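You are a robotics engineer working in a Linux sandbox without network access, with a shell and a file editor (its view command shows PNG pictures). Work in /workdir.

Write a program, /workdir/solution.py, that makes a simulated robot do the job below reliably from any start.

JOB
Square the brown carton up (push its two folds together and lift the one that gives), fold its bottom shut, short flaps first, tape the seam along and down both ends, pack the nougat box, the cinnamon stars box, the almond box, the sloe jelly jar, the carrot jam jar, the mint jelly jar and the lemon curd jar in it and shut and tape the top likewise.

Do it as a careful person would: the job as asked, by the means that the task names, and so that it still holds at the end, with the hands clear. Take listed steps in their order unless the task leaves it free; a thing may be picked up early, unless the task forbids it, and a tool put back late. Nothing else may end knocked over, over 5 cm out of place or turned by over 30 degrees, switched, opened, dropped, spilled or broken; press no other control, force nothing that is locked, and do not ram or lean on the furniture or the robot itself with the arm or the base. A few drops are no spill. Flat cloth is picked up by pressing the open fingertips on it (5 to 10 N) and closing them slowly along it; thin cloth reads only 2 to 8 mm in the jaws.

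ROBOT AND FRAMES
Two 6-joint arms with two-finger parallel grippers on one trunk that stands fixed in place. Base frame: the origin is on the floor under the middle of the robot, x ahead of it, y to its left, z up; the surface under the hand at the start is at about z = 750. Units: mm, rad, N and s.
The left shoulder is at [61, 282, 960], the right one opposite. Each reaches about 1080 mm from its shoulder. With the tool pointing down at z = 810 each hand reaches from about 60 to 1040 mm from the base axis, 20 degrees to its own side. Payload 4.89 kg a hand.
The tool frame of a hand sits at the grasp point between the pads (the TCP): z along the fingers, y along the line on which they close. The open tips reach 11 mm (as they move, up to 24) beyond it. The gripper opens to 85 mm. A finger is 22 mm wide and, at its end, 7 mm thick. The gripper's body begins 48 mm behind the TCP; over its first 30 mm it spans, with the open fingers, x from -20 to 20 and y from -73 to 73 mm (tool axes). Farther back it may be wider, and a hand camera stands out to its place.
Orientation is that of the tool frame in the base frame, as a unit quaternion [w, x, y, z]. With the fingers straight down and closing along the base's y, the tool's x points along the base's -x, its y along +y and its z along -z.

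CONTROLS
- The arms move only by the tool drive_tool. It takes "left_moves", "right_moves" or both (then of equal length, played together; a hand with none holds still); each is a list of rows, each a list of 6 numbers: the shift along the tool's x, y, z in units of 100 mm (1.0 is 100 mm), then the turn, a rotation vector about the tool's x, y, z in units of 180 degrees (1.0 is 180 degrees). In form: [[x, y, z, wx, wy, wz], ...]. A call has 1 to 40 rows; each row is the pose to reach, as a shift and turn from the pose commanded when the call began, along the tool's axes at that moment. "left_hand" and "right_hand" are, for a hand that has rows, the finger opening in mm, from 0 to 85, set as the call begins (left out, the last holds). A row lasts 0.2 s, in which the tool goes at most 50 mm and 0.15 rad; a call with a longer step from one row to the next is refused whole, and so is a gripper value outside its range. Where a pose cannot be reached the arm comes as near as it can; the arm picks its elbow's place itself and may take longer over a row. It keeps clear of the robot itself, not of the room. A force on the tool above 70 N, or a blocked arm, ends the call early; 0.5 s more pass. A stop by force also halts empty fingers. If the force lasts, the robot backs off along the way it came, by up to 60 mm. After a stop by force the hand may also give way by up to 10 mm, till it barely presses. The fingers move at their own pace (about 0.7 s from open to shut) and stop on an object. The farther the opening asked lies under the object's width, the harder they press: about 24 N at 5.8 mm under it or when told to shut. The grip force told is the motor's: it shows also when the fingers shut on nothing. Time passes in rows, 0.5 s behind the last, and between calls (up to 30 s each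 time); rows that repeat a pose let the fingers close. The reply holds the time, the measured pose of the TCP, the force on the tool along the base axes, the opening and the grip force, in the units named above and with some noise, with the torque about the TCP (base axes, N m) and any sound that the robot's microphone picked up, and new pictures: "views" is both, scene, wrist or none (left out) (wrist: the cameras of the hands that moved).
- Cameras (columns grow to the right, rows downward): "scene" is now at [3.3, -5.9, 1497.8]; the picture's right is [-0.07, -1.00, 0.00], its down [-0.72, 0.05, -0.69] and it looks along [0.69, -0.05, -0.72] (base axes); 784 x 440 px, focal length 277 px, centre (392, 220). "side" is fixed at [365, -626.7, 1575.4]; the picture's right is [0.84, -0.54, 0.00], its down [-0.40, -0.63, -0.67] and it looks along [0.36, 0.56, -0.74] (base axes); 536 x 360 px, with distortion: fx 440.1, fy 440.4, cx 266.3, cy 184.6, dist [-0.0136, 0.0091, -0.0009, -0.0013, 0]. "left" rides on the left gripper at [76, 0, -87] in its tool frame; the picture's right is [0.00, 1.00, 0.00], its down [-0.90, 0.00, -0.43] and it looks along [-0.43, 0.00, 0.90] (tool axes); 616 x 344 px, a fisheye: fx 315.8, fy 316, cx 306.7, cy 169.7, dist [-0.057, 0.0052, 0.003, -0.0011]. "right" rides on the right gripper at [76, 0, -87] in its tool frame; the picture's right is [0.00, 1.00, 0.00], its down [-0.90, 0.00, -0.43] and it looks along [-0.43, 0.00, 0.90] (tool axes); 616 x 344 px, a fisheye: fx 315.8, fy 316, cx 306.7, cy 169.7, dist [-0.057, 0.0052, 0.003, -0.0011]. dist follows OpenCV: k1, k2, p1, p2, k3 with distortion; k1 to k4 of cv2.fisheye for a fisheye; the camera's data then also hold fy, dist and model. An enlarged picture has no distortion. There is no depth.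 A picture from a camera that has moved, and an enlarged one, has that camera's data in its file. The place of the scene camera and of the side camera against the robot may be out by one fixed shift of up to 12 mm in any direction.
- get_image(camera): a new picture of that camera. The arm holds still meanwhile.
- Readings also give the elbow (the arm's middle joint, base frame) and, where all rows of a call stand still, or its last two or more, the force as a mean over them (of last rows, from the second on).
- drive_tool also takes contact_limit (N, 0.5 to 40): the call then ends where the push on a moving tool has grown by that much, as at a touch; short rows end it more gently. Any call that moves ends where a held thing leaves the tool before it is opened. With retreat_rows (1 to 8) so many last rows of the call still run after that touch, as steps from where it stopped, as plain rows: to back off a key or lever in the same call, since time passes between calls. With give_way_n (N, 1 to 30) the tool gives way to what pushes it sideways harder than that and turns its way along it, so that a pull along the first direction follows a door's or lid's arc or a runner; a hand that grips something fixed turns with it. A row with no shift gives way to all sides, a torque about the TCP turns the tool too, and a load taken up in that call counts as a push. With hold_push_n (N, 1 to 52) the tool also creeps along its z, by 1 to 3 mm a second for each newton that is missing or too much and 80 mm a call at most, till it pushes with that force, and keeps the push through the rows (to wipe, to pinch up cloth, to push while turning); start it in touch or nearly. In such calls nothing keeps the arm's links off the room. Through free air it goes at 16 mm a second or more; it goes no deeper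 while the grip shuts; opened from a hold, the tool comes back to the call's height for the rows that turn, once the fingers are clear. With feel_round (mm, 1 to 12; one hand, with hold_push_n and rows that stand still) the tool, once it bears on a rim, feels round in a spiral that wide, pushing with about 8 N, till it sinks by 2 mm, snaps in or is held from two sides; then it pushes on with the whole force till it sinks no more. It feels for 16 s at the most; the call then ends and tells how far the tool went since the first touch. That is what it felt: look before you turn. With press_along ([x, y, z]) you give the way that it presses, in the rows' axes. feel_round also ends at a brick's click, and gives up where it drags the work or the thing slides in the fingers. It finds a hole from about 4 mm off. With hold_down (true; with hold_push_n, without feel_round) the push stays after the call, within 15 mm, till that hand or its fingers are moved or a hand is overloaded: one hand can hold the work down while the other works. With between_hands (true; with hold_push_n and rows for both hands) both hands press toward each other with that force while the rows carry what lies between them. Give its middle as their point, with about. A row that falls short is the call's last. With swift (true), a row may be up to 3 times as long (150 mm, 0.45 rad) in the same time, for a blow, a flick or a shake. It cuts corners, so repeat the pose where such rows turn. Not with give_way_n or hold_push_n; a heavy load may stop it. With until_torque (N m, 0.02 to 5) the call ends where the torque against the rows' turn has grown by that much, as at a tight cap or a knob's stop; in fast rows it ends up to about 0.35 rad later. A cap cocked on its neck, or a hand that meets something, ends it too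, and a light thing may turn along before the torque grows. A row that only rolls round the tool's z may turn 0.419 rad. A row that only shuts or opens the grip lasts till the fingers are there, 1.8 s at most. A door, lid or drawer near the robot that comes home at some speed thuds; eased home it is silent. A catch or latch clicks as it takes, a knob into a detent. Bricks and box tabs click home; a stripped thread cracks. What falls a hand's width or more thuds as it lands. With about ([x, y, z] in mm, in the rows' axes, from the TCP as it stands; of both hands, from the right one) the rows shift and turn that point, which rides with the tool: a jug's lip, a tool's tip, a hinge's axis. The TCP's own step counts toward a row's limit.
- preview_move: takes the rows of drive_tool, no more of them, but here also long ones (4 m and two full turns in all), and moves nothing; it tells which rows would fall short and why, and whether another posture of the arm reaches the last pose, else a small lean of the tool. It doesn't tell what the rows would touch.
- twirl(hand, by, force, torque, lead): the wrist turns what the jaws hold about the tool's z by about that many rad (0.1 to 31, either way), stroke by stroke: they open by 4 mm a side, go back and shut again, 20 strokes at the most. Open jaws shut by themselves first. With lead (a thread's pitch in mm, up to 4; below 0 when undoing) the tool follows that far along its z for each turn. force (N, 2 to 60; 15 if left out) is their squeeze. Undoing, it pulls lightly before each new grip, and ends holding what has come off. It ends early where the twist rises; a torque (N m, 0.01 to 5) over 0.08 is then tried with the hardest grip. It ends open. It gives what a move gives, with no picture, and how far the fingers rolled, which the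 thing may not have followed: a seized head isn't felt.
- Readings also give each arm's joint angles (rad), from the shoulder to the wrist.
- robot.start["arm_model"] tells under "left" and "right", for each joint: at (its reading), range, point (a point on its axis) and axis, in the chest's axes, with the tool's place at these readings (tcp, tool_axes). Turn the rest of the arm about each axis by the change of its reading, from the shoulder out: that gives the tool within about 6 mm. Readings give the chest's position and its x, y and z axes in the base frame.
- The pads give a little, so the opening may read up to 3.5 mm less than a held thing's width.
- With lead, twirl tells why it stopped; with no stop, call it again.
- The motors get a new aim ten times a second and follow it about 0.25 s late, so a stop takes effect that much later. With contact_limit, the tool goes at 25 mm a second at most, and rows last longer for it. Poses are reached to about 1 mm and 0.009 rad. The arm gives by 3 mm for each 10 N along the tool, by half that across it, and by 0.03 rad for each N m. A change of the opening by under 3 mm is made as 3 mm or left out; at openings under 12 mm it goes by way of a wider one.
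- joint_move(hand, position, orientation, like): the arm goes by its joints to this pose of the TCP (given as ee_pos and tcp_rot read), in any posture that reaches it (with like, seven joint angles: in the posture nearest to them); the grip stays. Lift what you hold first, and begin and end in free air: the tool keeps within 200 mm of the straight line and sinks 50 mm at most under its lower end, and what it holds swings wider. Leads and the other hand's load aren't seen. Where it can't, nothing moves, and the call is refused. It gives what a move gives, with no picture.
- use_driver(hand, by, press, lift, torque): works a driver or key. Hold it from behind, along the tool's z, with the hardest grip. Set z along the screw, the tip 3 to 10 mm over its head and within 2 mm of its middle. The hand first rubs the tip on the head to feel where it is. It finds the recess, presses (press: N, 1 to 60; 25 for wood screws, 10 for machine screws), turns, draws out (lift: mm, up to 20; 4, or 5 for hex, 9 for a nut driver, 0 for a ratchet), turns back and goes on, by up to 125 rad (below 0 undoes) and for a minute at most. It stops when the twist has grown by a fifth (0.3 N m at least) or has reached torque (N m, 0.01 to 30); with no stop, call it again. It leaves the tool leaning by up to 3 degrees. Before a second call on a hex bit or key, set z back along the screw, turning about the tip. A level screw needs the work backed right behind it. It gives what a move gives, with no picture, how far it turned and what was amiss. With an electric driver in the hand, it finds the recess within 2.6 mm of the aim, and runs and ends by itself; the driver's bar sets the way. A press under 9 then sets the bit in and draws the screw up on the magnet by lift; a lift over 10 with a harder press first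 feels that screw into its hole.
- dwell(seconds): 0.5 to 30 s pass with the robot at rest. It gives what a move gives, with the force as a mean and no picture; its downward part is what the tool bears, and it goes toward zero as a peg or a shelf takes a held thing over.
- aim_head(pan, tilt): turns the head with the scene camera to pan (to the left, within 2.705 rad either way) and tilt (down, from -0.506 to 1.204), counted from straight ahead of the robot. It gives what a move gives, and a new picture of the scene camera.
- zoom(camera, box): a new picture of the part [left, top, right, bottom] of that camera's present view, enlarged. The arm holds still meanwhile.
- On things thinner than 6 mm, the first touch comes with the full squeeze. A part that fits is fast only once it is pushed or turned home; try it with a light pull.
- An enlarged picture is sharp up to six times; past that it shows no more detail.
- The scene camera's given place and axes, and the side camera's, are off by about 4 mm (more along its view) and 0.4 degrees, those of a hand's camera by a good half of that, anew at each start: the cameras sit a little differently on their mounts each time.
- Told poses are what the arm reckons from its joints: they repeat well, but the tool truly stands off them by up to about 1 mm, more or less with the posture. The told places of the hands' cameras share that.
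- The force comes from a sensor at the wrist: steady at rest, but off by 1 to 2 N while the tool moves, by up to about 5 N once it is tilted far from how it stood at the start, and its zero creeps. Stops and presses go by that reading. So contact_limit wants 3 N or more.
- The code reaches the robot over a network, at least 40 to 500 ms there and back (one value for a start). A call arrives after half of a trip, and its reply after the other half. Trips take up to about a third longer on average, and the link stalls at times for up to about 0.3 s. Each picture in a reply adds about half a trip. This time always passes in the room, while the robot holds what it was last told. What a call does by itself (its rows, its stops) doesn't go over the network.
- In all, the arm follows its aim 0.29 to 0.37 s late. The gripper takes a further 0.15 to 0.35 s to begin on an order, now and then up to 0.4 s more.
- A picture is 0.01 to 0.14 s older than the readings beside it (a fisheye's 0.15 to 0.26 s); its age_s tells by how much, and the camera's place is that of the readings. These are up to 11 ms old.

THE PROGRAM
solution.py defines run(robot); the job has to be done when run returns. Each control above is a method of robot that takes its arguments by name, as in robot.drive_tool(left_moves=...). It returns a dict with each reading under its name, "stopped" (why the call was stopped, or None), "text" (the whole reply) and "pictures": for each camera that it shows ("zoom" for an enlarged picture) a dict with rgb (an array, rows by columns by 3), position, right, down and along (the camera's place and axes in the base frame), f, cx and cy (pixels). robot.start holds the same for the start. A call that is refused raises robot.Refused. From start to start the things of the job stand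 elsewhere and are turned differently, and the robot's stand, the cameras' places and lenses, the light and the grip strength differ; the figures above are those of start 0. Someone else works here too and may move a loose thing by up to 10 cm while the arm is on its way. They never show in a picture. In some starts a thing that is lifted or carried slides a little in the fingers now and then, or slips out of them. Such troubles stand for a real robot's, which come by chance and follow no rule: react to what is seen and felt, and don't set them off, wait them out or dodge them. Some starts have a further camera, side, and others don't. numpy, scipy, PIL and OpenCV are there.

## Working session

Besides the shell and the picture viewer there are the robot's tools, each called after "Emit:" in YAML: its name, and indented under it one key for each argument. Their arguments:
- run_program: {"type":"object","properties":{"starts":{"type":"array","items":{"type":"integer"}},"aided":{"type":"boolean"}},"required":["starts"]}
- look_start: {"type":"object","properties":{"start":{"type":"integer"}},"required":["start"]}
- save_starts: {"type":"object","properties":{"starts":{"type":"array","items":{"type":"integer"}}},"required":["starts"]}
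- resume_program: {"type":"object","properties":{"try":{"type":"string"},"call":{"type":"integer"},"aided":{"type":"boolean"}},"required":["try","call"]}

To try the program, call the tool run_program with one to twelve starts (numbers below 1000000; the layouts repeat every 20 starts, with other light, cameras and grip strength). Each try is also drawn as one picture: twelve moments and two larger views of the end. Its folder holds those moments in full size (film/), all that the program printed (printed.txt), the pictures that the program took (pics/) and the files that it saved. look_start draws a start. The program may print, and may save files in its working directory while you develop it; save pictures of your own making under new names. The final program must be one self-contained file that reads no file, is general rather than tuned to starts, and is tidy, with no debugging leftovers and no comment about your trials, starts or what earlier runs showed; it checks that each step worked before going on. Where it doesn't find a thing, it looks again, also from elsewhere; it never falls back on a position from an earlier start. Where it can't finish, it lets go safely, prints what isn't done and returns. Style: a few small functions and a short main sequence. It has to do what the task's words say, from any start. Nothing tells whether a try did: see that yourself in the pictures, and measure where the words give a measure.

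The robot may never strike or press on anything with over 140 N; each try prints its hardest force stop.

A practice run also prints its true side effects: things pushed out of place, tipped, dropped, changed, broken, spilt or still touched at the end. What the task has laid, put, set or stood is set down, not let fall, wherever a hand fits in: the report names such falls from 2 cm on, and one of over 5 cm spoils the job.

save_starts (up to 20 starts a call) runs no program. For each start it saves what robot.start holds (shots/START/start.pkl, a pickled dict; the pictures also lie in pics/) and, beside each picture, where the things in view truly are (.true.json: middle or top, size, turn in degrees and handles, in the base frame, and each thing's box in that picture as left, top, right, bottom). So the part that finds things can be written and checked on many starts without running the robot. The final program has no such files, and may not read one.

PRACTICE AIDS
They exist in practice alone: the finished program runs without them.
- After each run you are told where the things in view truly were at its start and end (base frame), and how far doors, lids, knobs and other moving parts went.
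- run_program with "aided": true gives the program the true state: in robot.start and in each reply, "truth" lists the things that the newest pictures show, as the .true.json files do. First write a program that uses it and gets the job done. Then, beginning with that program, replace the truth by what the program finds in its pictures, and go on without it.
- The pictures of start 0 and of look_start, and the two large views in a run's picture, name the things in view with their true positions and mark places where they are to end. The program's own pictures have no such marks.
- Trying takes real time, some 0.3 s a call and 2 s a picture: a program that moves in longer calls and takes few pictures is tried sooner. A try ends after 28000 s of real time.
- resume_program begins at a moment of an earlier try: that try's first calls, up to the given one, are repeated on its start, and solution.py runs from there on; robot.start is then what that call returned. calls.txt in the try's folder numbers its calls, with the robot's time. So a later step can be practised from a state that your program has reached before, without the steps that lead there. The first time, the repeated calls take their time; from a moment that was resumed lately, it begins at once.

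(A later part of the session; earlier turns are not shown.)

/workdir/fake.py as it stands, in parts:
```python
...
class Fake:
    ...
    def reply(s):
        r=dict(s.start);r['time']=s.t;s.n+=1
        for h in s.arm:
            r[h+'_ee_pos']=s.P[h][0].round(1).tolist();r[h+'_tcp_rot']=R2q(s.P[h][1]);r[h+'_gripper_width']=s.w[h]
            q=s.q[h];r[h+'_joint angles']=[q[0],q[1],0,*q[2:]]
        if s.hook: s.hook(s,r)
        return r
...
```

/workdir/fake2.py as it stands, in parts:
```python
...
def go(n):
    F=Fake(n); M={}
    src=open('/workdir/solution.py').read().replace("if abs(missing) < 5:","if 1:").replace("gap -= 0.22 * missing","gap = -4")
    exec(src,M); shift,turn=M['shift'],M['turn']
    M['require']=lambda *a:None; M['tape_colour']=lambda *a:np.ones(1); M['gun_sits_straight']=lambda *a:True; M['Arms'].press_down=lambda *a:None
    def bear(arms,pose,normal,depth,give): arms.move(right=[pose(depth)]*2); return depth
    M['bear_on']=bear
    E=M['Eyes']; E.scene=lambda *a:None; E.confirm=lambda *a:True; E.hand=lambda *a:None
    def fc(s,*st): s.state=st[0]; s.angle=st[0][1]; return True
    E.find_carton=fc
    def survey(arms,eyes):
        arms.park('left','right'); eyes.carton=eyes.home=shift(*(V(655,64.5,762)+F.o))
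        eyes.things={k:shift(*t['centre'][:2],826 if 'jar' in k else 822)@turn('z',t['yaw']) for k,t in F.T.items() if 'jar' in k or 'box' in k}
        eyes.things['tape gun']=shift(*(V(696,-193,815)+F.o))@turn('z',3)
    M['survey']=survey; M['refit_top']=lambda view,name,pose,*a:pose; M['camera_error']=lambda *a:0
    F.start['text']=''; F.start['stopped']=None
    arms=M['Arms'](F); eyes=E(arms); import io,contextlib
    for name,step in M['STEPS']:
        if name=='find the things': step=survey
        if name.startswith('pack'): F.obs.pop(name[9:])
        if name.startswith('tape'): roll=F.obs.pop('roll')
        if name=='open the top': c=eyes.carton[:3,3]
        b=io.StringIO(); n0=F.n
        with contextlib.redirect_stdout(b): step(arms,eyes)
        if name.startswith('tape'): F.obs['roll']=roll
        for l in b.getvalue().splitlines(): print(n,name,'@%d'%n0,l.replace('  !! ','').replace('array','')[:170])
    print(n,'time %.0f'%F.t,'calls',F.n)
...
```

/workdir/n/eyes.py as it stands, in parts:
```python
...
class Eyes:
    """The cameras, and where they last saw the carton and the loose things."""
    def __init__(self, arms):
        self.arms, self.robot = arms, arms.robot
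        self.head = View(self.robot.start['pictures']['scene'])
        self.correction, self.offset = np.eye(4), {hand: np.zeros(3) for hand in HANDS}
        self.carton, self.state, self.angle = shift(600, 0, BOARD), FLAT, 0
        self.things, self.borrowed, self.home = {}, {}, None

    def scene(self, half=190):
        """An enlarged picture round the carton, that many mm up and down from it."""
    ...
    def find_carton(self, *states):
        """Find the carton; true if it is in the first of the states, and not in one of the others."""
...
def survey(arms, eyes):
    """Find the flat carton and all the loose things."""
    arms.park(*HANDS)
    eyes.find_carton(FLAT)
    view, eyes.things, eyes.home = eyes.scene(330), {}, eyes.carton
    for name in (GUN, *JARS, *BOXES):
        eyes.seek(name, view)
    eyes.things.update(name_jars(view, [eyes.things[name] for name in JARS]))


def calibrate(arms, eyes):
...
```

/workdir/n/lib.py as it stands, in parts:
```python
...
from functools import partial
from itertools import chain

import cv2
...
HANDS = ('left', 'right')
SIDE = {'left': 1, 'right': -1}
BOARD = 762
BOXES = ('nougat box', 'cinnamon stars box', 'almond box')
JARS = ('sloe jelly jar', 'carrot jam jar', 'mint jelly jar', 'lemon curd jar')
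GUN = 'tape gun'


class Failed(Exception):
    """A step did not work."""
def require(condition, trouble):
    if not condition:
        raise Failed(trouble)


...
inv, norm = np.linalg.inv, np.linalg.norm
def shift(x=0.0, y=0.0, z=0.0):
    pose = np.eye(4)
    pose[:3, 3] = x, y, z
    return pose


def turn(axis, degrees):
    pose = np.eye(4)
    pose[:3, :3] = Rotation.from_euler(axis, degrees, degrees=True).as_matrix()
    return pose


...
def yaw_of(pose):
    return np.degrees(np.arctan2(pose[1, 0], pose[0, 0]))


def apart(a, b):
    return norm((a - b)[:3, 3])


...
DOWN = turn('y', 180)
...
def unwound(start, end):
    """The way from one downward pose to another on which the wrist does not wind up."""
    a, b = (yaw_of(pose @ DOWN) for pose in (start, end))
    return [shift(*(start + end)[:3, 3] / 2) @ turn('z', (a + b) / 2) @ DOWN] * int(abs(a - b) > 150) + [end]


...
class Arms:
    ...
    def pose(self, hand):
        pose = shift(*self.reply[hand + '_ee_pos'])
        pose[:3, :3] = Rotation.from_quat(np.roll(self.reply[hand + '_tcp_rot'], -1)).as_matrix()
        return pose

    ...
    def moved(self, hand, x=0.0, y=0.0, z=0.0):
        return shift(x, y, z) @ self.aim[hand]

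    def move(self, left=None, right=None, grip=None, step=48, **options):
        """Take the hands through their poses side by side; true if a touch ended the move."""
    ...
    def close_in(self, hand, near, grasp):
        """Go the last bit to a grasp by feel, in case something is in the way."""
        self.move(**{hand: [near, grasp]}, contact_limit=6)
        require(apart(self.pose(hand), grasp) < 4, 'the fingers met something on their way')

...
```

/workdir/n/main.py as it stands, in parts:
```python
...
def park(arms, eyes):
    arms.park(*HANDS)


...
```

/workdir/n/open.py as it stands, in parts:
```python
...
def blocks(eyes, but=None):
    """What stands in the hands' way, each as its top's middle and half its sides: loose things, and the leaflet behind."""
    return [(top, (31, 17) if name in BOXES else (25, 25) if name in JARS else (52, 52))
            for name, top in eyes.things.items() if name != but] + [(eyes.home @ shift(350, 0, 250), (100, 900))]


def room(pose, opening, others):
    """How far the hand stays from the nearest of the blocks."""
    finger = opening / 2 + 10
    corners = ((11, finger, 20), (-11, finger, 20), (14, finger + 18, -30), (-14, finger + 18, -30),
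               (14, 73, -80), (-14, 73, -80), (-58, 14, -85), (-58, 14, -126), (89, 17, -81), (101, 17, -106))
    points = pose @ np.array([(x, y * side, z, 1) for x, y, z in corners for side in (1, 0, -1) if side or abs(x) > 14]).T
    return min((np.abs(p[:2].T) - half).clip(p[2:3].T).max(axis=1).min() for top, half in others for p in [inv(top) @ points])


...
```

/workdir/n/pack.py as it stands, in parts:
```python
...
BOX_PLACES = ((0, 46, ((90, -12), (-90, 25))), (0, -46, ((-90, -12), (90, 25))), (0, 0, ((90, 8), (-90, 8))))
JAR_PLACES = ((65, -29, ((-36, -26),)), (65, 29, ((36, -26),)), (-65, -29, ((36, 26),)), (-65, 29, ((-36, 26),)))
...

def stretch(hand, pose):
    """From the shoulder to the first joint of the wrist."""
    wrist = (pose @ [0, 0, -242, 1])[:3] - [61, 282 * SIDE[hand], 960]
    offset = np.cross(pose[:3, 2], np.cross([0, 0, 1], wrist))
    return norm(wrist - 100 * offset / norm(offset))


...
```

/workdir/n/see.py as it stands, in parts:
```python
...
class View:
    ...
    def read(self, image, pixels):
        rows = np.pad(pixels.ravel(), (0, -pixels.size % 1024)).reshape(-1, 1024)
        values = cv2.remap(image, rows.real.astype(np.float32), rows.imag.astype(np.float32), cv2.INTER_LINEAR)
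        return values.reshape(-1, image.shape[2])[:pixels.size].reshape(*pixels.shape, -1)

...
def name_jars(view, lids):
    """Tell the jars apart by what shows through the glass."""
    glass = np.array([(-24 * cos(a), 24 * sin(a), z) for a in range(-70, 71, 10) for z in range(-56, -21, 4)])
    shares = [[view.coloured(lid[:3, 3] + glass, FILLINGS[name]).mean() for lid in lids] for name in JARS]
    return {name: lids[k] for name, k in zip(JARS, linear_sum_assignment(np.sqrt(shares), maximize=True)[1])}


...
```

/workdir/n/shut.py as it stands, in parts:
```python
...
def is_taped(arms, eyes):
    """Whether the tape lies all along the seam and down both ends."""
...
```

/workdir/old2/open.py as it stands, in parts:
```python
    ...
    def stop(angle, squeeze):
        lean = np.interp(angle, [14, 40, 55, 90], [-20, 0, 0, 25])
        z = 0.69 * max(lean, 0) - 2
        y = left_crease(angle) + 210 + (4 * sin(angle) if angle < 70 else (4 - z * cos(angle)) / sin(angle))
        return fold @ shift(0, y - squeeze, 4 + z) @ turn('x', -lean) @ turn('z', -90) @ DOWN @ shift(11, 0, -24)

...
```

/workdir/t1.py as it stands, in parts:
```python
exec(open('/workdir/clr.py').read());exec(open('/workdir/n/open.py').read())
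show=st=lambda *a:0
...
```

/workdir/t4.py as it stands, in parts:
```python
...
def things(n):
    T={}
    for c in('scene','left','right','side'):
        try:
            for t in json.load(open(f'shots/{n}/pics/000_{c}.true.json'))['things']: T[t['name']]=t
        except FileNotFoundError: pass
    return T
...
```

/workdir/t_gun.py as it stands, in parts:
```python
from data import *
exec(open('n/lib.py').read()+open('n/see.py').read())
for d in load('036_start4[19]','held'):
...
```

```bash
cd /workdir; python3 - <<'E'
p='n/pack.py'; s=open(p).read()
old=s[s.index("def stretch(hand, pose):"):]
new='''def ease(eyes, name, hand, grasp, width):
    """How many mm a grasp leaves to other things, to the ends of the arm's reach and to the wrist's stop."""
    wrist = (grasp @ [0, 0, -242, 1])[:3] - [61, 282 * SIDE[hand], 880]
    across = np.cross([0, 0, 1], wrist)
    offset = np.cross(grasp[:3, 2], across)
    reach = norm(wrist - 100 * offset / norm(offset))
    roll = max(abs(np.degrees(np.arctan2(*across @ grasp[:3, :2]))), abs(yaw_of(grasp @ DOWN)))
    others = blocks(eyes, name) + [(eyes.carton @ shift(z=172), (109, 120))]
    return min(20, room(grasp, width + 15, others), 795 - reach, reach - 290, 2 * (170 - roll))


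def hand_for(eyes, thing):
    return 'left' if thing[1, 3] > eyes.carton[1, 3] else 'right'


def width_of(name, hold):
    return 50 if name in JARS else 62 if abs(hold[0, 1]) > 0.5 else 34


def choose_grip(eyes, name, thing):
    """The best way to pack a thing that stands there: its ease, the hand's pose on the thing, the thing's in the carton."""
    x, y, ways = place_for(eyes, name)
    grips = []
    for heading, (yaw, tilt) in product(range(0, 360, 15) if name in JARS else (90, 270), ways):
        hold = turn('z', heading) @ shift(z=2 if name in JARS else -5) @ turn('y', tilt) @ DOWN
        spare, start = ease(eyes, name, hand_for(eyes, thing), thing @ hold, width_of(name, hold)), yaw_of(thing @ hold @ DOWN)
        place = shift(x, y, HEIGHT[name] + 8) @ turn('z', yaw - heading)
        grips.append((spare - abs(start - yaw) / 40 - abs(start) / 60, spare, hold, place))
    return max(grips, key=lambda grip: grip[0])[1:]


def lifted(eyes, grasp):
    """Above the flaps, and still within reach."""
    return shift(min(0, eyes.carton[0, 3] + 150 - grasp[0, 3]), 0, 197) @ grasp


def take(arms, eyes, name, hand, hold):
    """Grip a thing, hold being the hand's pose on it; false if the hand's camera finds it elsewhere."""
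    grasp, width = eyes.things[name] @ hold, width_of(name, hold)
    arms.park(*set(HANDS) - {hand})
    arms.move(**{hand: [*unwound(arms.aim[hand], lifted(eyes, grasp)), grasp @ shift(z=-110), grasp @ shift(z=-55)]},
              grip={hand: width + 15})
    if not eyes.confirm(name, hand):
        arms.move(**{hand: [arms.moved(hand, z=max(0, 1020 - arms.aim[hand][2, 3]))]})
        return False
    grasp = eyes.things[name] @ hold
    arms.close_in(hand, grasp @ shift(z=-42), grasp)
    arms.grip(**{hand: 0 if name in JARS else width - 4.5})
    require(arms.reply[hand + '_grasp_force'] > 0.8 and abs(arms.width(hand) - width + 2) < 5, f'the fingers missed the {name}')
    return True


def lower(arms, hand, goal):
    """Lower a thing into its place by feel. Where it catches, lift it and try a little aside."""
    for aside in ((0, 0), (0, 0), (4, 0), (-4, 0), (0, 4), (0, -4)):
        arms.move(**{hand: [shift(*aside, 76) @ goal] * 2})
        arms.move(**{hand: shift(*aside, -5) @ goal}, contact_limit=5)
        if arms.pose(hand)[2, 3] < goal[2, 3] + 20:
            return
        arms.move(**{hand: arms.moved(hand, z=15)})
    raise Failed('there is no room to set it down')


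def carry(arms, eyes, name, hand, hold, place, inward=(0, 0)):
    """Take the gripped thing over the flaps to its place and let go; the hand comes down that much aside at first."""
    grasp, goal = arms.aim[hand], place @ hold
    high, over = lifted(eyes, grasp), shift(*inward) @ goal
    arms.carrying = {hand}
    arms.move(**{hand: [shift(z=20) @ grasp, shift(z=80) @ grasp, high, *unwound(high, shift(z=190) @ over), shift(z=90) @ goal]})
    lower(arms, hand, goal)
    arms.carrying, eyes.things[name] = set(), place
    arms.grip(**{hand: width_of(name, hold) + 7})
    arms.move(**{hand: [arms.moved(hand, z=25), shift(z=150) @ over]})


def stand_free(arms, eyes, name):
    """Stand a thing that has toppled, or is hemmed in, on one of the spots where the loose things stood at first."""
    thing, hand = eyes.things[name], hand_for(eyes, eyes.things[name])
    ends = (0, 90, 180, 270) if name in BOXES and is_lying(thing) else (0,)
    grips = product([thing @ shift(z=-30) @ turn('y', a) @ shift(z=30) for a in ends],
                    [turn('z', heading) @ shift(z=-22) @ turn('y', tilt) @ DOWN @ shift(z=-12)
                     for tilt in (0, -25, 25, -45, 45, -60, 60) for heading in range(0, 360, 15 if name in JARS else 90)])
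    grips = [(top, hold) for top, hold in grips if (top @ hold)[2, 2] < -0.7 and abs((top @ hold)[2, 1]) < 0.1]
    eyes.things[name], hold = max(grips, key=lambda grip: ease(eyes, name, hand, grip[0] @ grip[1], width_of(name, grip[1])))
    others = [top for other, top in eyes.things.items() if other != name]
    spots = [shift(*spot, BOARD + HEIGHT[name]) for spot in sorted(eyes.spots, key=lambda spot: norm(spot - thing[:2, 3]))]
    places = [spot @ turn('z', a) for spot in spots if all(apart(spot, top) > 70 for top in others) for a in range(0, 360, 30)]
    require(places, f'there is no free spot for the {name}')
    place = max(places, key=lambda place: min(12, ease(eyes, name, hand, place @ hold, width_of(name, hold)),
                                              choose_grip(eyes, name, place)[0]))
    if take(arms, eyes, name, hand, hold):
        carry(arms, eyes, name, hand, hold, place)


def pack(arms, eyes, name):
    for _ in range(5):
        thing = eyes.things[name]
        hand, (spare, hold, place) = hand_for(eyes, thing), choose_grip(eyes, name, thing)
        if is_lying(thing) or spare < 0:
            stand_free(arms, eyes, name)
        elif take(arms, eyes, name, hand, hold):
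            eyes.find_carton(eyes.state)
            return carry(arms, eyes, name, hand, hold, eyes.carton @ place, -0.3 * place[:2, 3])
    raise Failed(f'the {name} does not stay where it was seen')
'''
s=s.replace(old,new)
open(p,'w').write(s)

p='n/lib.py'; s=open(p).read()
s=s.replace("from itertools import chain\n","from itertools import chain, product\n")
s=s.replace("GUN = 'tape gun'\n","GUN = 'tape gun'\nHEIGHT = {**dict.fromkeys(BOXES, 60), **dict.fromkeys(JARS, 64), GUN: 53}\n")
s=s.replace("def apart(a, b):","def is_lying(pose):\n    return pose[2, 2] < 0.5\n\n\ndef apart(a, b):")
open(p,'w').write(s)

p='n/eyes.py'; s=open(p).read()
s=s.replace("self.things, self.borrowed, self.home = {}, {}, None","self.things, self.borrowed, self.home, self.spots = {}, {}, None, []")
s=s.replace("""    eyes.things.update(name_jars(view, [eyes.things[name] for name in JARS]))
""","""    eyes.things.update(name_jars(view, [eyes.things[name] for name in JARS]))
    eyes.spots = [eyes.things[name][:2, 3] for name in (*BOXES, *JARS)]
""")
open(p,'w').write(s)

p='n/open.py'; s=open(p).read()
s=s.replace("(14, 73, -80), (-14, 73, -80), (-58, 14, -85), (-58, 14, -126), (89, 17, -81), (101, 17, -106))",
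"(14, 73, -80), (-14, 73, -80), (-58, 14, -85), (-58, 14, -126), (89, 17, -81), (101, 17, -106),\n               (45, 45, -200), (-45, 45, -200), (45, 45, -280), (-45, 45, -280))")
open(p,'w').write(s)
E
cat > n/x11.py <<'E'

RNG = np.random.default_rng(int(time.time() * 1000) % 100000)
_confirm = Eyes.confirm
def confirm(s, name, hand):
    if is_lying(s.things[name]):
        s.hand(hand); return True
    return _confirm(s, name, hand)
Eyes.confirm = confirm
def topple(arms, eyes, name):
    thing, hand = eyes.things[name], hand_for(eyes, eyes.things[name])
    holds = [turn('z', h) @ shift(z=-22) @ turn('y', t) @ DOWN @ shift(z=-12) for t in (-45, 45) for h in (range(0, 360, 15) if name in JARS else (90, 270))]
    hold = max(holds, key=lambda h: ease(eyes, name, hand, thing @ h, width_of(name, h)) + RNG.uniform(0, 3))
    print('   hold ease', ease(eyes, name, hand, thing @ hold, width_of(name, hold)))
    if ease(eyes, name, hand, thing @ hold, width_of(name, hold)) < 2: return False
    half = 25 if name in JARS else 17
    side = np.sign(hold[0, 2] * hold[1, 1] - hold[1, 2] * hold[0, 1])
    lie = lambda a, d, sg: shift(*thing[:2, 3] + d, BOARD + half) @ turn('z', a) @ turn('y', 90 * sg) @ turn('z', -yaw_of(hold @ DOWN)) @ shift(z=30)
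    others = [t for n, t in eyes.things.items() if n != name]
    P = [lie(RNG.uniform(0, 360), RNG.uniform(-35, 35, 2), sg) for _ in range(60) for sg in (1, -1)]
    P = [p for p in P if (p @ hold)[2, 2] < 0 and all(norm((p @ shift(z=-30) - t)[:2, 3]) > 80 for t in others) and abs((p @ shift(z=-30) - eyes.home)[1, 3]) > 225 - 150 * (abs((p - eyes.home)[0, 3]) > 170)
         and abs((p @ shift(z=-30) - eyes.home)[0, 3] - 10) < 140 and abs((p @ shift(z=-30) - eyes.home)[1, 3] + 44) < 380 and ease(eyes, name, hand, p @ hold, width_of(name, hold)) > 5]
    if not P: print('   no place'); return False
    if not take(arms, eyes, name, hand, hold): return False
    carry(arms, eyes, name, hand, hold, P[0])
    return True
def lie_test(arms, eyes, name):
    first = eyes.things[name]
    if not is_lying(first) and topple(arms, eyes, name):
        hand, p = hand_for(eyes, first), eyes.things[name]
        g = first @ choose_grip(eyes, name, first)[1]
        arms.move(**{hand: [*unwound(arms.aim[hand], lifted(eyes, g)), g @ shift(z=-110)]}, grip={hand: 70}); eyes.hand(hand)
        arms.move(**{hand: [lifted(eyes, g), *unwound(g, shift(660, 280 * SIDE[hand], 1060) @ DOWN)]}); eyes.hand(hand)
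        arms.park(*HANDS); eyes.scene(330)
        t = [v for n, v in KN.items() if n.endswith(name)][0]
        print('   LYING', name, r1(p[:3, 2]), r1((p @ shift(z=-31))[:3, 3]), t['centre'], t['yaw'], t['tilt'])
        eyes.things[name] = shift(*t['centre']) @ turn('z', np.degrees(np.arctan2(p[1, 2], p[0, 2])) + 90) @ turn('x', 90) @ shift(z=HEIGHT[name] / 2)
    if is_lying(eyes.things[name]):
        stand_free(arms, eyes, name); eyes.scene(330)
        t = [v for n, v in KN.items() if n.endswith(name)][0]
        print('   STOOD', name, r1(eyes.things[name][:3, 3]), t['centre'], t['yaw'], t['tilt'])
def flat_ease(eyes, *a, _e=ease):
    keep = eyes.carton; eyes.carton = keep @ shift(z=-160)
    try: return _e(eyes, *a)
    finally: eyes.carton = keep
ease = flat_ease
place_for = lambda eyes, name: BOX_PLACES[BOXES.index(name)] if name in BOXES else JAR_PLACES[JARS.index(name)]
STEPS = (*STEPS[:2], *((f'lie {name}', partial(lie_test, name=name)) for name in (*BOXES, *JARS)), ('park', park))
E
./mk.sh lib.py see.py eyes.py open.py shut.py pack.py main.py; timeout 550 python3 fake2.py 0 2 5 11 17 2>&1 | grep -v "square the\|stand it" | tail -30
```

```text
Traceback (most recent call last):
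  File "/workdir/fake2.py", line 31, in <module>
    for n in sys.argv[1:]: go(int(n))
                           ~~^^^^^^^^
  File "/workdir/fake2.py", line 27, in go
    with contextlib.redirect_stdout(b): step(arms,eyes)
                                        ~~~~^^^^^^^^^^^
  File "<string>", line 602, in stand_up
Failed: the fingers missed a flap
```

```bash
cd /workdir; python3 - <<'E'
s=open('fake2.py').read()
s=s.replace('''.replace("gap -= 0.22 * missing","gap = -4")''','''.replace("gap -= 0.22 * missing","gap = -4").replace("if apart(arms.pose('right'), right[-1]) > 10 or not all(","if 0 and not all(").replace("    if not is_taped(arms, eyes):","    if 1:")''')
s=s.replace("eyes.things['tape gun']=shift","eyes.spots=[t[:2,3] for t in eyes.things.values()]; eyes.things['tape gun']=shift")
open('fake2.py','w').write(s)
E
timeout 550 python3 fake2.py 0 2 5 11 17 2>&1 | grep -v "square the\|stand it" | tail -30
```

```text
0 time 417 calls 155
2 time 425 calls 155
5 pack the lemon curd jar @113 near call 115 {'l-leaffoot': (2, 1)}
5 pack the lemon curd jar @113 near call 116 {'l-leaffoot': (2, 0)}
5 time 419 calls 155
11 pack the cinnamon stars box @72 near call 74 {'r-almond box': (7, 1)}
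11 pack the cinnamon stars box @72 near call 75 {'r-almond box': (7, 0)}
11 time 419 calls 155
17 time 421 calls 155
```

```bash
cd /workdir; ./mk.sh lib.py see.py eyes.py open.py shut.py pack.py main.py spy.py x11.py
```

```text
(no output)
```

Emit:
run_program:
  starts: [23,44,29,50,73,36]
  aided: true

```text
start 23: the program ran to its end; ended at 447 s after 164 calls; force stops 0; side effects: none; picture: runs/044_start23/film.png
truly, at the start (base frame, mm): brown carton middle [555.0, 137.0, 764.0], turned -90.0 degrees; nougat box middle [554.0, -358.0, 792.0], turned 146.0 degrees; brown carton inside top [513.0, 137.0, 838.0], turned -90.0 degrees; cinnamon stars box middle [653.0, -330.0, 792.0], turned -90.0 degrees; almond box middle [715.0, -362.0, 792.0], turned 73.0 degrees; sloe jelly jar middle [574.0, 397.0, 794.0], turned 143.0 degrees; carrot jam jar middle [469.0, 359.0, 794.0], turned 117.0 degrees; mint jelly jar middle [706.0, 366.0, 794.0], turned 158.0 degrees; lemon curd jar middle [692.0, 292.0, 794.0], turned -84.0 degrees; brown carton left bottom flap middle [474.0, 170.0, 770.0], turned to 0.0 degrees (shut 90.0, open 0.0); brown carton left wall middle [555.0, 170.0, 770.0], turned to 2.0 degrees (shut 90.0, open 0.0); red tape gun middle [558.0, -204.0, 791.0], turned 3.0 degrees; brown carton front bottom flap middle [470.0, 137.0, 764.0], turned to -0.0 degrees (shut 90.0, open 0.0); brown carton back wall middle [555.0, -8.0, 773.0], turned to 178.0 degrees (shut 90.0, open 0.0); brown carton left top flap middle [636.0, 170.0, 770.0], turned to 0.0 degrees (shut 90.0, open 0.0); brown carton back bottom flap middle [470.0, -7.0, 773.0], turned to 0.0 degrees (shut 90.0, open 0.0)
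truly, at the end (base frame, mm): brown carton middle [555.0, 137.0, 764.0], turned -90.0 degrees; nougat box middle [553.0, -358.0, 792.0], turned 30.0 degrees; brown carton inside top [513.0, 137.0, 838.0], turned -90.0 degrees; cinnamon stars box middle [653.0, -330.0, 792.0], turned -90.0 degrees; almond box middle [715.0, -362.0, 792.0], turned 73.0 degrees; sloe jelly jar middle [575.0, 397.0, 794.0], turned -34.0 degrees; carrot jam jar middle [469.0, 359.0, 794.0], turned 104.0 degrees; mint jelly jar middle [708.0, 367.0, 794.0], turned 146.0 degrees; lemon curd jar middle [694.0, 292.0, 794.0], turned 110.0 degrees; red tape gun middle [558.0, -204.0, 791.0], turned 3.0 degrees; brown carton left wall middle [555.0, 170.0, 770.0], turned to 2.0 degrees (shut 90.0, open 0.0); brown carton left bottom flap middle [474.0, 170.0, 770.0], turned to 0.0 degrees (shut 90.0, open 0.0); brown carton left top flap middle [636.0, 170.0, 770.0], turned to 0.0 degrees (shut 90.0, open 0.0); brown carton front bottom flap middle [470.0, 137.0, 764.0], turned to 0.0 degrees (shut 90.0, open 0.0); brown carton front top flap middle [640.0, 137.0, 764.0], turned to 0.0 degrees (shut 90.0, open 0.0)
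truly, parts that move: brown carton left bottom flap turns from 90 (shut) to 0 (open) degrees: 0 at the start, 0 to 0 on the way, 0 at the end; brown carton left wall turns from 90 (shut) to 0 (open) degrees: 2 at the start, 2 to 2 on the way, 2 at the end; brown carton front bottom flap turns from 90 (shut) to 0 (open) degrees: -0 at the start, -0 to -0 on the way, 0 at the end; brown carton back wall turns from 90 (shut) to 0 (open) degrees: 178 at the start, 178 to 178 on the way, 178 at the end; brown carton left top flap turns from 90 (shut) to 0 (open) degrees: 0 at the start, 0 to 0 on the way, 0 at the end; brown carton back bottom flap turns from 90 (shut) to 0 (open) degrees: 0 at the start, 0 to 0 on the way, 0 at the end; brown carton front top flap turns from 90 (shut) to 0 (open) degrees: -0 at the start, -0 to -0 on the way, 0 at the end; brown carton back top flap turns from 90 (shut) to 0 (open) degrees: 0 at the start, 0 to 0 on the way, 0 at the end

start 44: the program ran to its end; ended at 171 s after 84 calls; force stops 0; side effects: none; picture: runs/044_start44/film.png
truly, at the start (base frame, mm): brown carton middle [605.0, 87.0, 764.0], turned -90.0 degrees; nougat box middle [575.0, -384.0, 792.0], turned 121.0 degrees; brown carton inside top [563.0, 87.0, 838.0], turned -90.0 degrees; cinnamon stars box middle [703.0, -401.0, 792.0], turned -118.0 degrees; almond box middle [769.0, -380.0, 792.0], turned -90.0 degrees; sloe jelly jar middle [752.0, 327.0, 794.0], turned -151.0 degrees; carrot jam jar middle [567.0, 358.0, 794.0], turned 178.0 degrees; mint jelly jar middle [667.0, 311.0, 794.0], turned -127.0 degrees; lemon curd jar middle [763.0, 242.0, 794.0], turned -109.0 degrees; red tape gun middle [608.0, -254.0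, 791.0], turned 3.0 degrees; brown carton right bottom flap middle [524.0, -90.0, 766.0], turned to -0.0 degrees (shut 90.0, open 0.0); brown carton back bottom flap middle [520.0, -58.0, 773.0], turned to 0.0 degrees (shut 90.0, open 0.0); brown carton back wall middle [605.0, -58.0, 773.0], turned to 178.0 degrees (shut 90.0, open 0.0); brown carton back top flap middle [690.0, -58.0, 773.0], turned to 0.0 degrees (shut 90.0, open 0.0); parcel work board middle [615.0, -30.0, 756.0], turned -90.0 degrees; brown carton left top flap middle [686.0, 120.0, 770.0], turned to 0.0 degrees (shut 90.0, open 0.0)
truly, at the end (base frame, mm): brown carton middle [605.0, 87.0, 764.0], turned -90.0 degrees; nougat box middle [570.0, -384.0, 792.0], turned 31.0 degrees; brown carton inside top [563.0, 87.0, 838.0], turned -90.0 degrees; cinnamon stars box middle [673.0, -390.0, 779.0], turned 119.0 degrees; almond box middle [769.0, -380.0, 792.0], turned -90.0 degrees; sloe jelly jar middle [752.0, 327.0, 794.0], turned -151.0 degrees; carrot jam jar middle [567.0, 358.0, 794.0], turned 178.0 degrees; mint jelly jar middle [667.0, 311.0, 794.0], turned -127.0 degrees; lemon curd jar middle [763.0, 242.0, 794.0], turned -109.0 degrees; red tape gun middle [609.0, -254.0, 791.0], turned 3.0 degrees; brown carton left bottom flap middle [524.0, 120.0, 770.0], turned to 0.0 degrees (shut 90.0, open 0.0); brown carton right wall middle [605.0, -90.0, 766.0], turned to 2.0 degrees (shut 90.0, open 0.0); brown carton left wall middle [605.0, 120.0, 770.0], turned to 2.0 degrees (shut 90.0, open 0.0); brown carton back bottom flap middle [520.0, -58.0, 773.0], turned to 0.0 degrees (shut 90.0, open 0.0); brown carton back wall middle [605.0, -58.0, 773.0], turned to 178.0 degrees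 (shut 90.0, open 0.0)
truly, parts that move: brown carton right bottom flap turns from 90 (shut) to 0 (open) degrees: -0 at the start, -0 to -0 on the way, -0 at the end; brown carton back bottom flap turns from 90 (shut) to 0 (open) degrees: 0 at the start, 0 to 0 on the way, 0 at the end; brown carton back wall turns from 90 (shut) to 0 (open) degrees: 178 at the start, 178 to 178 on the way, 178 at the end; brown carton back top flap turns from 90 (shut) to 0 (open) degrees: 0 at the start, 0 to 0 on the way, 0 at the end; brown carton left top flap turns from 90 (shut) to 0 (open) degrees: 0 at the start, 0 to 0 on the way, 0 at the end; brown carton left bottom flap turns from 90 (shut) to 0 (open) degrees: 0 at the start, 0 to 0 on the way, 0 at the end; brown carton left wall turns from 90 (shut) to 0 (open) degrees: 2 at the start, 2 to 2 on the way, 2 at the end; brown carton right wall turns from 90 (shut) to 0 (open) degrees: 2 at the start, 2 to 2 on the way, 2 at the end

start 29: the program ran to its end; ended at 377 s after 181 calls; force stops 0; side effects: none; picture: runs/044_start29/film.png
truly, at the start (base frame, mm): brown carton middle [605.0, 87.0, 764.0], turned -90.0 degrees; nougat box middle [675.0, -392.0, 792.0], turned -73.0 degrees; brown carton inside top [563.0, 87.0, 838.0], turned -90.0 degrees; cinnamon stars box middle [548.0, -418.0, 792.0], turned -140.0 degrees; almond box middle [749.0, -389.0, 792.0], turned 70.0 degrees; sloe jelly jar middle [686.0, 359.0, 794.0], turned -117.0 degrees; carrot jam jar middle [699.0, 256.0, 794.0], turned 58.0 degrees; mint jelly jar middle [546.0, 325.0, 794.0], turned -146.0 degrees; lemon curd jar middle [785.0, 277.0, 794.0], turned -148.0 degrees; red tape gun middle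 [608.0, -254.0, 791.0], turned 3.0 degrees; brown carton back wall middle [605.0, -58.0, 773.0], turned to 178.0 degrees (shut 90.0, open 0.0); brown carton back top flap middle [690.0, -58.0, 773.0], turned to 0.0 degrees (shut 90.0, open 0.0); brown carton left bottom flap middle [524.0, 120.0, 770.0], turned to 0.0 degrees (shut 90.0, open 0.0); brown carton back bottom flap middle [520.0, -58.0, 773.0], turned to 0.0 degrees (shut 90.0, open 0.0); parcel work board middle [615.0, -30.0, 756.0], turned -90.0 degrees; brown carton left wall middle [605.0, 120.0, 770.0], turned to 2.0 degrees (shut 90.0, open 0.0)
truly, at the end (base frame, mm): brown carton middle [605.0, 87.0, 764.0], turned -90.0 degrees; nougat box middle [671.0, -390.0, 793.0], turned -168.0 degrees; brown carton inside top [563.0, 87.0, 838.0], turned -90.0 degrees; cinnamon stars box middle [507.0, -363.0, 779.0], turned -43.0 degrees; almond box middle [746.0, -369.0, 779.0], turned -58.0 degrees; sloe jelly jar middle [688.0, 359.0, 794.0], turned 180.0 degrees; carrot jam jar middle [698.0, 255.0, 794.0], turned -65.0 degrees; mint jelly jar middle [546.0, 325.0, 794.0], turned -162.0 degrees; lemon curd jar middle [785.0, 277.0, 794.0], turned -148.0 degrees; red tape gun middle [608.0, -254.0, 791.0], turned 3.0 degrees; brown carton right bottom flap middle [524.0, -90.0, 766.0], turned to -0.0 degrees (shut 90.0, open 0.0); brown carton left bottom flap middle [524.0, 120.0, 770.0], turned to 0.0 degrees (shut 90.0, open 0.0); brown carton left wall middle [605.0, 120.0, 770.0], turned to 2.0 degrees (shut 90.0, open 0.0); brown carton back bottom flap middle [520.0, -58.0, 773.0], turned to 0.0 degrees (shut 90.0, open 0.0); brown carton back wall middle [605.0, -58.0, 773.0], turned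 to 178.0 degrees (shut 90.0, open 0.0)
truly, parts that move: brown carton back wall turns from 90 (shut) to 0 (open) degrees: 178 at the start, 178 to 178 on the way, 178 at the end; brown carton back top flap turns from 90 (shut) to 0 (open) degrees: 0 at the start, 0 to 0 on the way, 0 at the end; brown carton left bottom flap turns from 90 (shut) to 0 (open) degrees: 0 at the start, 0 to 0 on the way, 0 at the end; brown carton back bottom flap turns from 90 (shut) to 0 (open) degrees: 0 at the start, 0 to 0 on the way, 0 at the end; brown carton left wall turns from 90 (shut) to 0 (open) degrees: 2 at the start, 2 to 2 on the way, 2 at the end; brown carton right bottom flap turns from 90 (shut) to 0 (open) degrees: -0 at the start, -0 to -0 on the way, -0 at the end; brown carton right top flap turns from 90 (shut) to 0 (open) degrees: -0 at the start, -0 to -0 on the way, -0 at the end; brown carton right wall turns from 90 (shut) to 0 (open) degrees: 2 at the start, 2 to 2 on the way, 2 at the end

start 50: the program ran to its end; ended at 413 s after 193 calls; force stops 0; side effects: none; picture: runs/044_start50/film.png
truly, at the start (base frame, mm): brown carton middle [605.0, 87.0, 764.0], turned -90.0 degrees; nougat box middle [556.0, -412.0, 792.0], turned 80.0 degrees; brown carton inside top [563.0, 87.0, 838.0], turned -90.0 degrees; cinnamon stars box middle [669.0, -412.0, 792.0], turned -132.0 degrees; almond box middle [769.0, -380.0, 792.0], turned -90.0 degrees; sloe jelly jar middle [500.0, 222.0, 794.0], turned -95.0 degrees; carrot jam jar middle [556.0, 335.0, 794.0], turned 108.0 degrees; mint jelly jar middle [654.0, 286.0, 794.0], turned 81.0 degrees; lemon curd jar middle [742.0, 348.0, 794.0], turned -23.0 degrees;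 brown carton back bottom flap middle [520.0, -58.0, 773.0], turned to 0.0 degrees (shut 90.0, open 0.0); red tape gun middle [608.0, -254.0, 791.0], turned 3.0 degrees; brown carton back wall middle [605.0, -58.0, 773.0], turned to 178.0 degrees (shut 90.0, open 0.0); brown carton left wall middle [605.0, 120.0, 770.0], turned to 2.0 degrees (shut 90.0, open 0.0); brown carton left bottom flap middle [524.0, 120.0, 770.0], turned to 0.0 degrees (shut 90.0, open 0.0); brown carton left top flap middle [686.0, 120.0, 770.0], turned to 0.0 degrees (shut 90.0, open 0.0); parcel work board middle [615.0, -30.0, 756.0], turned -90.0 degrees
truly, at the end (base frame, mm): brown carton middle [605.0, 87.0, 764.0], turned -90.0 degrees; nougat box middle [553.0, -410.0, 793.0], turned -147.0 degrees; brown carton inside top [563.0, 87.0, 838.0], turned -90.0 degrees; cinnamon stars box middle [666.0, -411.0, 792.0], turned 0.0 degrees; almond box middle [769.0, -380.0, 792.0], turned -90.0 degrees; sloe jelly jar middle [501.0, 221.0, 794.0], turned 26.0 degrees; carrot jam jar middle [557.0, 331.0, 794.0], turned 128.0 degrees; mint jelly jar middle [655.0, 283.0, 794.0], turned -47.0 degrees; lemon curd jar middle [742.0, 343.0, 794.0], turned -43.0 degrees; red tape gun middle [608.0, -254.0, 791.0], turned 3.0 degrees; brown carton right bottom flap middle [524.0, -90.0, 766.0], turned to -0.0 degrees (shut 90.0, open 0.0); brown carton left bottom flap middle [524.0, 120.0, 770.0], turned to 0.0 degrees (shut 90.0, open 0.0); brown carton right wall middle [605.0, -90.0, 766.0], turned to 2.0 degrees (shut 90.0, open 0.0); brown carton left wall middle [605.0, 120.0, 770.0], turned to 2.0 degrees (shut 90.0, open 0.0); brown carton back bottom flap middle [520.0, -58.0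, 773.0], turned to 0.0 degrees (shut 90.0, open 0.0); brown carton back wall middle [605.0, -58.0, 773.0], turned to 178.0 degrees (shut 90.0, open 0.0)
truly, parts that move: brown carton back bottom flap turns from 90 (shut) to 0 (open) degrees: 0 at the start, 0 to 0 on the way, 0 at the end; brown carton back wall turns from 90 (shut) to 0 (open) degrees: 178 at the start, 178 to 178 on the way, 178 at the end; brown carton left wall turns from 90 (shut) to 0 (open) degrees: 2 at the start, 2 to 2 on the way, 2 at the end; brown carton left bottom flap turns from 90 (shut) to 0 (open) degrees: 0 at the start, 0 to 0 on the way, 0 at the end; brown carton left top flap turns from 90 (shut) to 0 (open) degrees: 0 at the start, 0 to 0 on the way, 0 at the end; brown carton right bottom flap turns from 90 (shut) to 0 (open) degrees: -0 at the start, -0 to -0 on the way, -0 at the end; brown carton back top flap turns from 90 (shut) to 0 (open) degrees: 0 at the start, 0 to 0 on the way, 0 at the end; brown carton right top flap turns from 90 (shut) to 0 (open) degrees: -0 at the start, -0 to -0 on the way, -0 at the end

start 73: the program ran to its end; ended at 305 s after 117 calls; force stops 0; side effects: none; picture: runs/044_start73/film.png
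truly, at the start (base frame, mm): brown carton middle [655.0, 137.0, 764.0], turned -90.0 degrees; nougat box middle [611.0, -325.0, 792.0], turned -143.0 degrees; brown carton inside top [613.0, 137.0, 838.0], turned -90.0 degrees; cinnamon stars box middle [753.0, -330.0, 792.0], turned -90.0 degrees; almond box middle [828.0, -367.0, 792.0], turned 14.0 degrees; sloe jelly jar middle [677.0, 387.0, 794.0], turned 116.0 degrees; carrot jam jar middle [592.0, 359.0, 794.0], turned 45.0 degrees; mint jelly jar middle [796.0, 404.0, 794.0], turned 7.0 degrees; lemon curd jar middle [746.0, 303.0, 794.0], turned 130.0 degrees; brown carton left bottom flap middle [574.0, 170.0, 770.0], turned to 0.0 degrees (shut 90.0, open 0.0); brown carton left wall middle [655.0, 170.0, 770.0], turned to 2.0 degrees (shut 90.0, open 0.0); brown carton front bottom flap middle [570.0, 137.0, 764.0], turned to -0.0 degrees (shut 90.0, open 0.0); brown carton left top flap middle [736.0, 170.0, 770.0], turned to 0.0 degrees (shut 90.0, open 0.0); red tape gun middle [658.0, -204.0, 791.0], turned 3.0 degrees; brown carton back bottom flap middle [570.0, -8.0, 773.0], turned to 0.0 degrees (shut 90.0, open 0.0); brown carton back wall middle [655.0, -8.0, 773.0], turned to 178.0 degrees (shut 90.0, open 0.0)
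truly, at the end (base frame, mm): nougat box middle [608.0, -324.0, 792.0], turned 0.0 degrees; brown carton inside top [613.0, 137.0, 838.0], turned -90.0 degrees; cinnamon stars box middle [753.0, -330.0, 792.0], turned -90.0 degrees; almond box middle [828.0, -367.0, 792.0], turned 14.0 degrees; sloe jelly jar middle [677.0, 387.0, 794.0], turned 116.0 degrees; carrot jam jar middle [594.0, 358.0, 794.0], turned -56.0 degrees; mint jelly jar middle [792.0, 399.0, 794.0], turned -34.0 degrees; lemon curd jar middle [746.0, 303.0, 794.0], turned 130.0 degrees; red tape gun middle [658.0, -204.0, 791.0], turned 3.0 degrees; brown carton left bottom flap middle [574.0, 170.0, 770.0], turned to 0.0 degrees (shut 90.0, open 0.0); brown carton left wall middle [655.0, 170.0, 770.0], turned to 2.0 degrees (shut 90.0, open 0.0); brown carton front bottom flap middle [570.0, 137.0, 764.0], turned to 0.0 degrees (shut 90.0, open 0.0)
truly, parts that move: brown carton left bottom flap turns from 90 (shut) to 0 (open) degrees: 0 at the start, 0 to 0 on the way, 0 at the end; brown carton left wall turns from 90 (shut) to 0 (open) degrees: 2 at the start, 2 to 2 on the way, 2 at the end; brown carton front bottom flap turns from 90 (shut) to 0 (open) degrees: -0 at the start, -0 to -0 on the way, 0 at the end; brown carton left top flap turns from 90 (shut) to 0 (open) degrees: 0 at the start, 0 to 0 on the way, 0 at the end; brown carton back bottom flap turns from 90 (shut) to 0 (open) degrees: 0 at the start, 0 to 0 on the way, 0 at the end; brown carton back wall turns from 90 (shut) to 0 (open) degrees: 178 at the start, 178 to 178 on the way, 178 at the end; brown carton back top flap turns from 90 (shut) to 0 (open) degrees: 0 at the start, 0 to 0 on the way, 0 at the end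; brown carton right bottom flap turns from 90 (shut) to 0 (open) degrees: -0 at the start, -0 to -0 on the way, -0 at the end

start 36: the program ran to its end; ended at 220 s after 97 calls; force stops 0; side effects: none; picture: runs/044_start36/film.png
truly, at the start (base frame, mm): brown carton middle [555.0, 237.0, 764.0], turned -90.0 degrees; nougat box middle [493.0, -231.0, 792.0], turned -68.0 degrees; brown carton inside top [513.0, 237.0, 838.0], turned -90.0 degrees; cinnamon stars box middle [607.0, -253.0, 792.0], turned -159.0 degrees; almond box middle [719.0, -230.0, 792.0], turned -90.0 degrees; sloe jelly jar middle [704.0, 394.0, 794.0], turned 90.0 degrees; carrot jam jar middle [560.0, 486.0, 794.0], turned 89.0 degrees; mint jelly jar middle [446.0, 437.0, 794.0], turned -151.0 degrees; lemon curd jar middle [728.0, 495.0, 794.0], turned 41.0 degrees; red tape gun middle [559.0, -104.0, 791.0], turned 3.0 degrees; brown carton back wall middle [555.0, 92.0, 773.0], turned to 178.0 degrees (shut 90.0, open 0.0); brown carton back top flap middle [640.0, 92.0, 773.0], turned to 0.0 degrees (shut 90.0, open 0.0); brown carton back bottom flap middle [470.0, 93.0, 773.0], turned to 0.0 degrees (shut 90.0, open 0.0); parcel work board middle [565.0, 120.0, 756.0], turned -90.0 degrees; brown carton left bottom flap middle [474.0, 270.0, 770.0], turned to 0.0 degrees (shut 90.0, open 0.0); brown carton front top flap middle [640.0, 237.0, 764.0], turned to -0.0 degrees (shut 90.0, open 0.0)
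truly, at the end (base frame, mm): brown carton middle [555.0, 237.0, 764.0], turned -90.0 degrees; nougat box middle [491.0, -232.0, 792.0], turned 0.0 degrees; brown carton inside top [513.0, 237.0, 838.0], turned -90.0 degrees; cinnamon stars box middle [612.0, -258.0, 792.0], turned -176.0 degrees; almond box middle [719.0, -230.0, 792.0], turned -90.0 degrees; sloe jelly jar middle [704.0, 394.0, 794.0], turned 90.0 degrees; carrot jam jar middle [560.0, 486.0, 794.0], turned 89.0 degrees; mint jelly jar middle [446.0, 437.0, 794.0], turned -151.0 degrees; lemon curd jar middle [728.0, 495.0, 794.0], turned 41.0 degrees; brown carton left wall middle [555.0, 270.0, 770.0], turned to 2.0 degrees (shut 90.0, open 0.0); brown carton left bottom flap middle [474.0, 270.0, 770.0], turned to 0.0 degrees (shut 90.0, open 0.0); brown carton left top flap middle [636.0, 270.0, 770.0], turned to 0.0 degrees (shut 90.0, open 0.0); brown carton front bottom flap middle [470.0, 237.0, 764.0], turned to 0.0 degrees (shut 90.0, open 0.0); brown carton front top flap middle [640.0, 237.0, 764.0], turned to 0.0 degrees (shut 90.0, open 0.0); red tape gun middle [559.0, -104.0, 791.0], turned 3.0 degrees; parcel work board middle [565.0, 120.0, 756.0], turned -90.0 degrees
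truly, parts that move: brown carton back wall turns from 90 (shut) to 0 (open) degrees: 178 at the start, 178 to 178 on the way, 178 at the end; brown carton back top flap turns from 90 (shut) to 0 (open) degrees: 0 at the start, 0 to 0 on the way, 0 at the end; brown carton back bottom flap turns from 90 (shut) to 0 (open) degrees: 0 at the start, 0 to 0 on the way, 0 at the end; brown carton left bottom flap turns from 90 (shut) to 0 (open) degrees: 0 at the start, 0 to 0 on the way, 0 at the end; brown carton front top flap turns from 90 (shut) to 0 (open) degrees: -0 at the start, -0 to -0 on the way, 0 at the end; brown carton left wall turns from 90 (shut) to 0 (open) degrees: 2 at the start, 2 to 2 on the way, 2 at the end; brown carton left top flap turns from 90 (shut) to 0 (open) degrees: 0 at the start, 0 to 0 on the way, 0 at the end; brown carton front bottom flap turns from 90 (shut) to 0 (open) degrees: -0 at the start, -0 to -0 on the way, 0 at the end
```

```bash
cd /workdir; for s in 23 44 29 50 73 36; do echo "--- $s"; grep "LYING\|STOOD\|Trouble\|Not done\|out of reach" runs/044_start$s/log.txt | cut -c1-135; done
```

```text
--- 23
   LYING nougat box 0.0 -1.0 0.0 531.7 -340.6 779.0 [532.0, -342.0, 779.0] 3.0 90
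   STOOD nougat box 552.6 -357.5 822.0 [553.0, -358.0, 792.0] 30.0 0
   LYING sloe jelly jar 0.7 0.7 0.0 555.6 372.6 787.0 [556.0, 371.0, 787.0] 132.0 90
   STOOD sloe jelly jar 575.0 398.1 826.0 [575.0, 397.0, 794.0] -34.0 0
   LYING carrot jam jar 0.3 1.0 0.0 442.7 392.9 787.0 [443.0, 390.0, 787.0] -16.0 90
   STOOD carrot jam jar 469.3 359.3 826.0 [469.0, 359.0, 794.0] 104.0 0
   LYING mint jelly jar 0.3 1.0 0.0 693.3 373.8 787.0 [695.0, 373.0, 787.0] -15.0 90
   STOOD mint jelly jar 708.0 367.2 826.0 [708.0, 367.0, 794.0] 145.0 0
   LYING lemon curd jar 0.3 -0.9 0.0 667.9 292.9 787.0 [670.0, 292.0, 787.0] -161.0 90
   STOOD lemon curd jar 693.4 292.7 826.0 [694.0, 292.0, 794.0] 110.0 0
--- 44
   LYING nougat box 0.3 -1.0 0.0 564.7 -387.3 779.0 [565.0, -389.0, 779.0] 16.0 90
   STOOD nougat box 571.7 -383.3 822.0 [572.0, -384.0, 792.0] 30.0 0
Trouble: stopped in row 8 (right hand): the held thing left the tool; the commanded pose is now the measured one
   LYING cinnamon stars box -0.9 -0.5 0.0 672.8 -389.0 779.0 [673.0, -390.0, 779.0] 119.0 90
Trouble: there is no free spot for the cinnamon stars box
Trouble: there is no free spot for the cinnamon stars box
Not done: lie cinnamon stars box; lie almond box; lie sloe jelly jar; lie carrot jam jar; lie mint jelly jar; lie lemon curd jar; park
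--- 29
   LYING nougat box -0.8 0.6 0.0 660.0 -391.7 779.0 [660.0, -392.0, 779.0] 51.0 90
   STOOD nougat box 671.3 -390.2 822.0 [671.0, -391.0, 793.0] -169.0 90
Trouble: stopped in row 21 (right hand): the held thing left the tool; the commanded pose is now the measured one
Trouble: there is no room to set it down
   LYING sloe jelly jar -0.9 0.4 0.0 713.8 337.3 787.0 [714.0, 334.0, 786.0] 64.0 90
   STOOD sloe jelly jar 687.3 358.9 826.0 [688.0, 359.0, 794.0] 180.0 0
   LYING carrot jam jar -0.1 -1.0 0.0 692.4 259.7 787.0 [694.0, 260.0, 787.0] 176.0 90
   STOOD carrot jam jar 697.4 255.9 826.0 [698.0, 255.0, 794.0] -65.0 0
   LYING mint jelly jar 0.3 -0.9 0.0 542.4 350.0 787.0 [530.0, 346.0, 787.0] -160.0 90
   STOOD mint jelly jar 546.1 325.0 826.0 [546.0, 325.0, 794.0] -162.0 0
--- 50
   LYING nougat box -0.1 1.0 0.0 573.8 -389.3 779.0 [575.0, -389.0, 779.0] 6.0 90
   STOOD nougat box 553.0 -409.0 822.0 [553.0, -410.0, 793.0] -146.0 90
   LYING cinnamon stars box -0.4 -0.9 0.0 683.5 -383.2 779.0 [684.0, -383.0, 779.0] 154.0 90
   STOOD cinnamon stars box 665.6 -411.1 822.0 [666.0, -411.0, 792.0] 0.0 0
   LYING sloe jelly jar -0.5 -0.9 0.0 519.5 249.6 787.0 [520.0, 251.0, 786.0] -27.0 90
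   STOOD sloe jelly jar 500.6 220.6 826.0 [501.0, 221.0, 794.0] 26.0 0
   LYING carrot jam jar 0.5 -0.8 0.0 547.8 342.4 787.0 [546.0, 343.0, 787.0] -147.0 90
   STOOD carrot jam jar 556.8 332.0 826.0 [557.0, 331.0, 794.0] 128.0 0
   LYING mint jelly jar -0.9 -0.4 0.0 655.6 253.8 787.0 [655.0, 257.0, 786.0] -65.0 90
   STOOD mint jelly jar 654.3 283.3 826.0 [655.0, 283.0, 794.0] -47.0 0
   LYING lemon curd jar 0.1 1.0 0.0 742.0 312.4 787.0 [740.0, 312.0, 787.0] 176.0 90
   STOOD lemon curd jar 742.0 343.7 826.0 [742.0, 343.0, 794.0] -43.0 0
--- 73
   LYING nougat box -0.0 -1.0 0.0 628.6 -313.2 779.0 [628.0, -314.0, 779.0] 0.0 90
   STOOD nougat box 607.9 -323.1 822.0 [608.0, -324.0, 792.0] 0.0 0
   LYING carrot jam jar -0.1 -1.0 0.0 595.5 335.6 787.0 [594.0, 337.0, 787.0] -8.0 90
   STOOD carrot jam jar 593.1 358.7 826.0 [594.0, 358.0, 794.0] -56.0 0
   LYING mint jelly jar -0.9 0.4 0.0 783.5 378.7 787.0 [786.0, 380.0, 787.0] -115.0 90
   STOOD mint jelly jar 791.5 400.0 826.0 [792.0, 399.0, 794.0] -34.0 0
--- 36
   LYING nougat box -0.5 0.9 0.0 485.7 -243.5 779.0 [485.0, -242.0, 779.0] -150.0 90
   STOOD nougat box 490.3 -231.5 822.0 [491.0, -232.0, 792.0] 0.0 0
   LYING cinnamon stars box -0.8 -0.5 0.0 624.9 -250.9 779.0 [624.0, -251.0, 779.0] -57.0 90
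Trouble: stopped in row 2 (right hand): the held thing left the tool; the commanded pose is now the measured one
Trouble: the fingers missed the cinnamon stars box
Trouble: the fingers missed the cinnamon stars box
Not done: lie cinnamon stars box; lie almond box; lie sloe jelly jar; lie carrot jam jar; lie mint jelly jar; lie lemon curd jar; park
```

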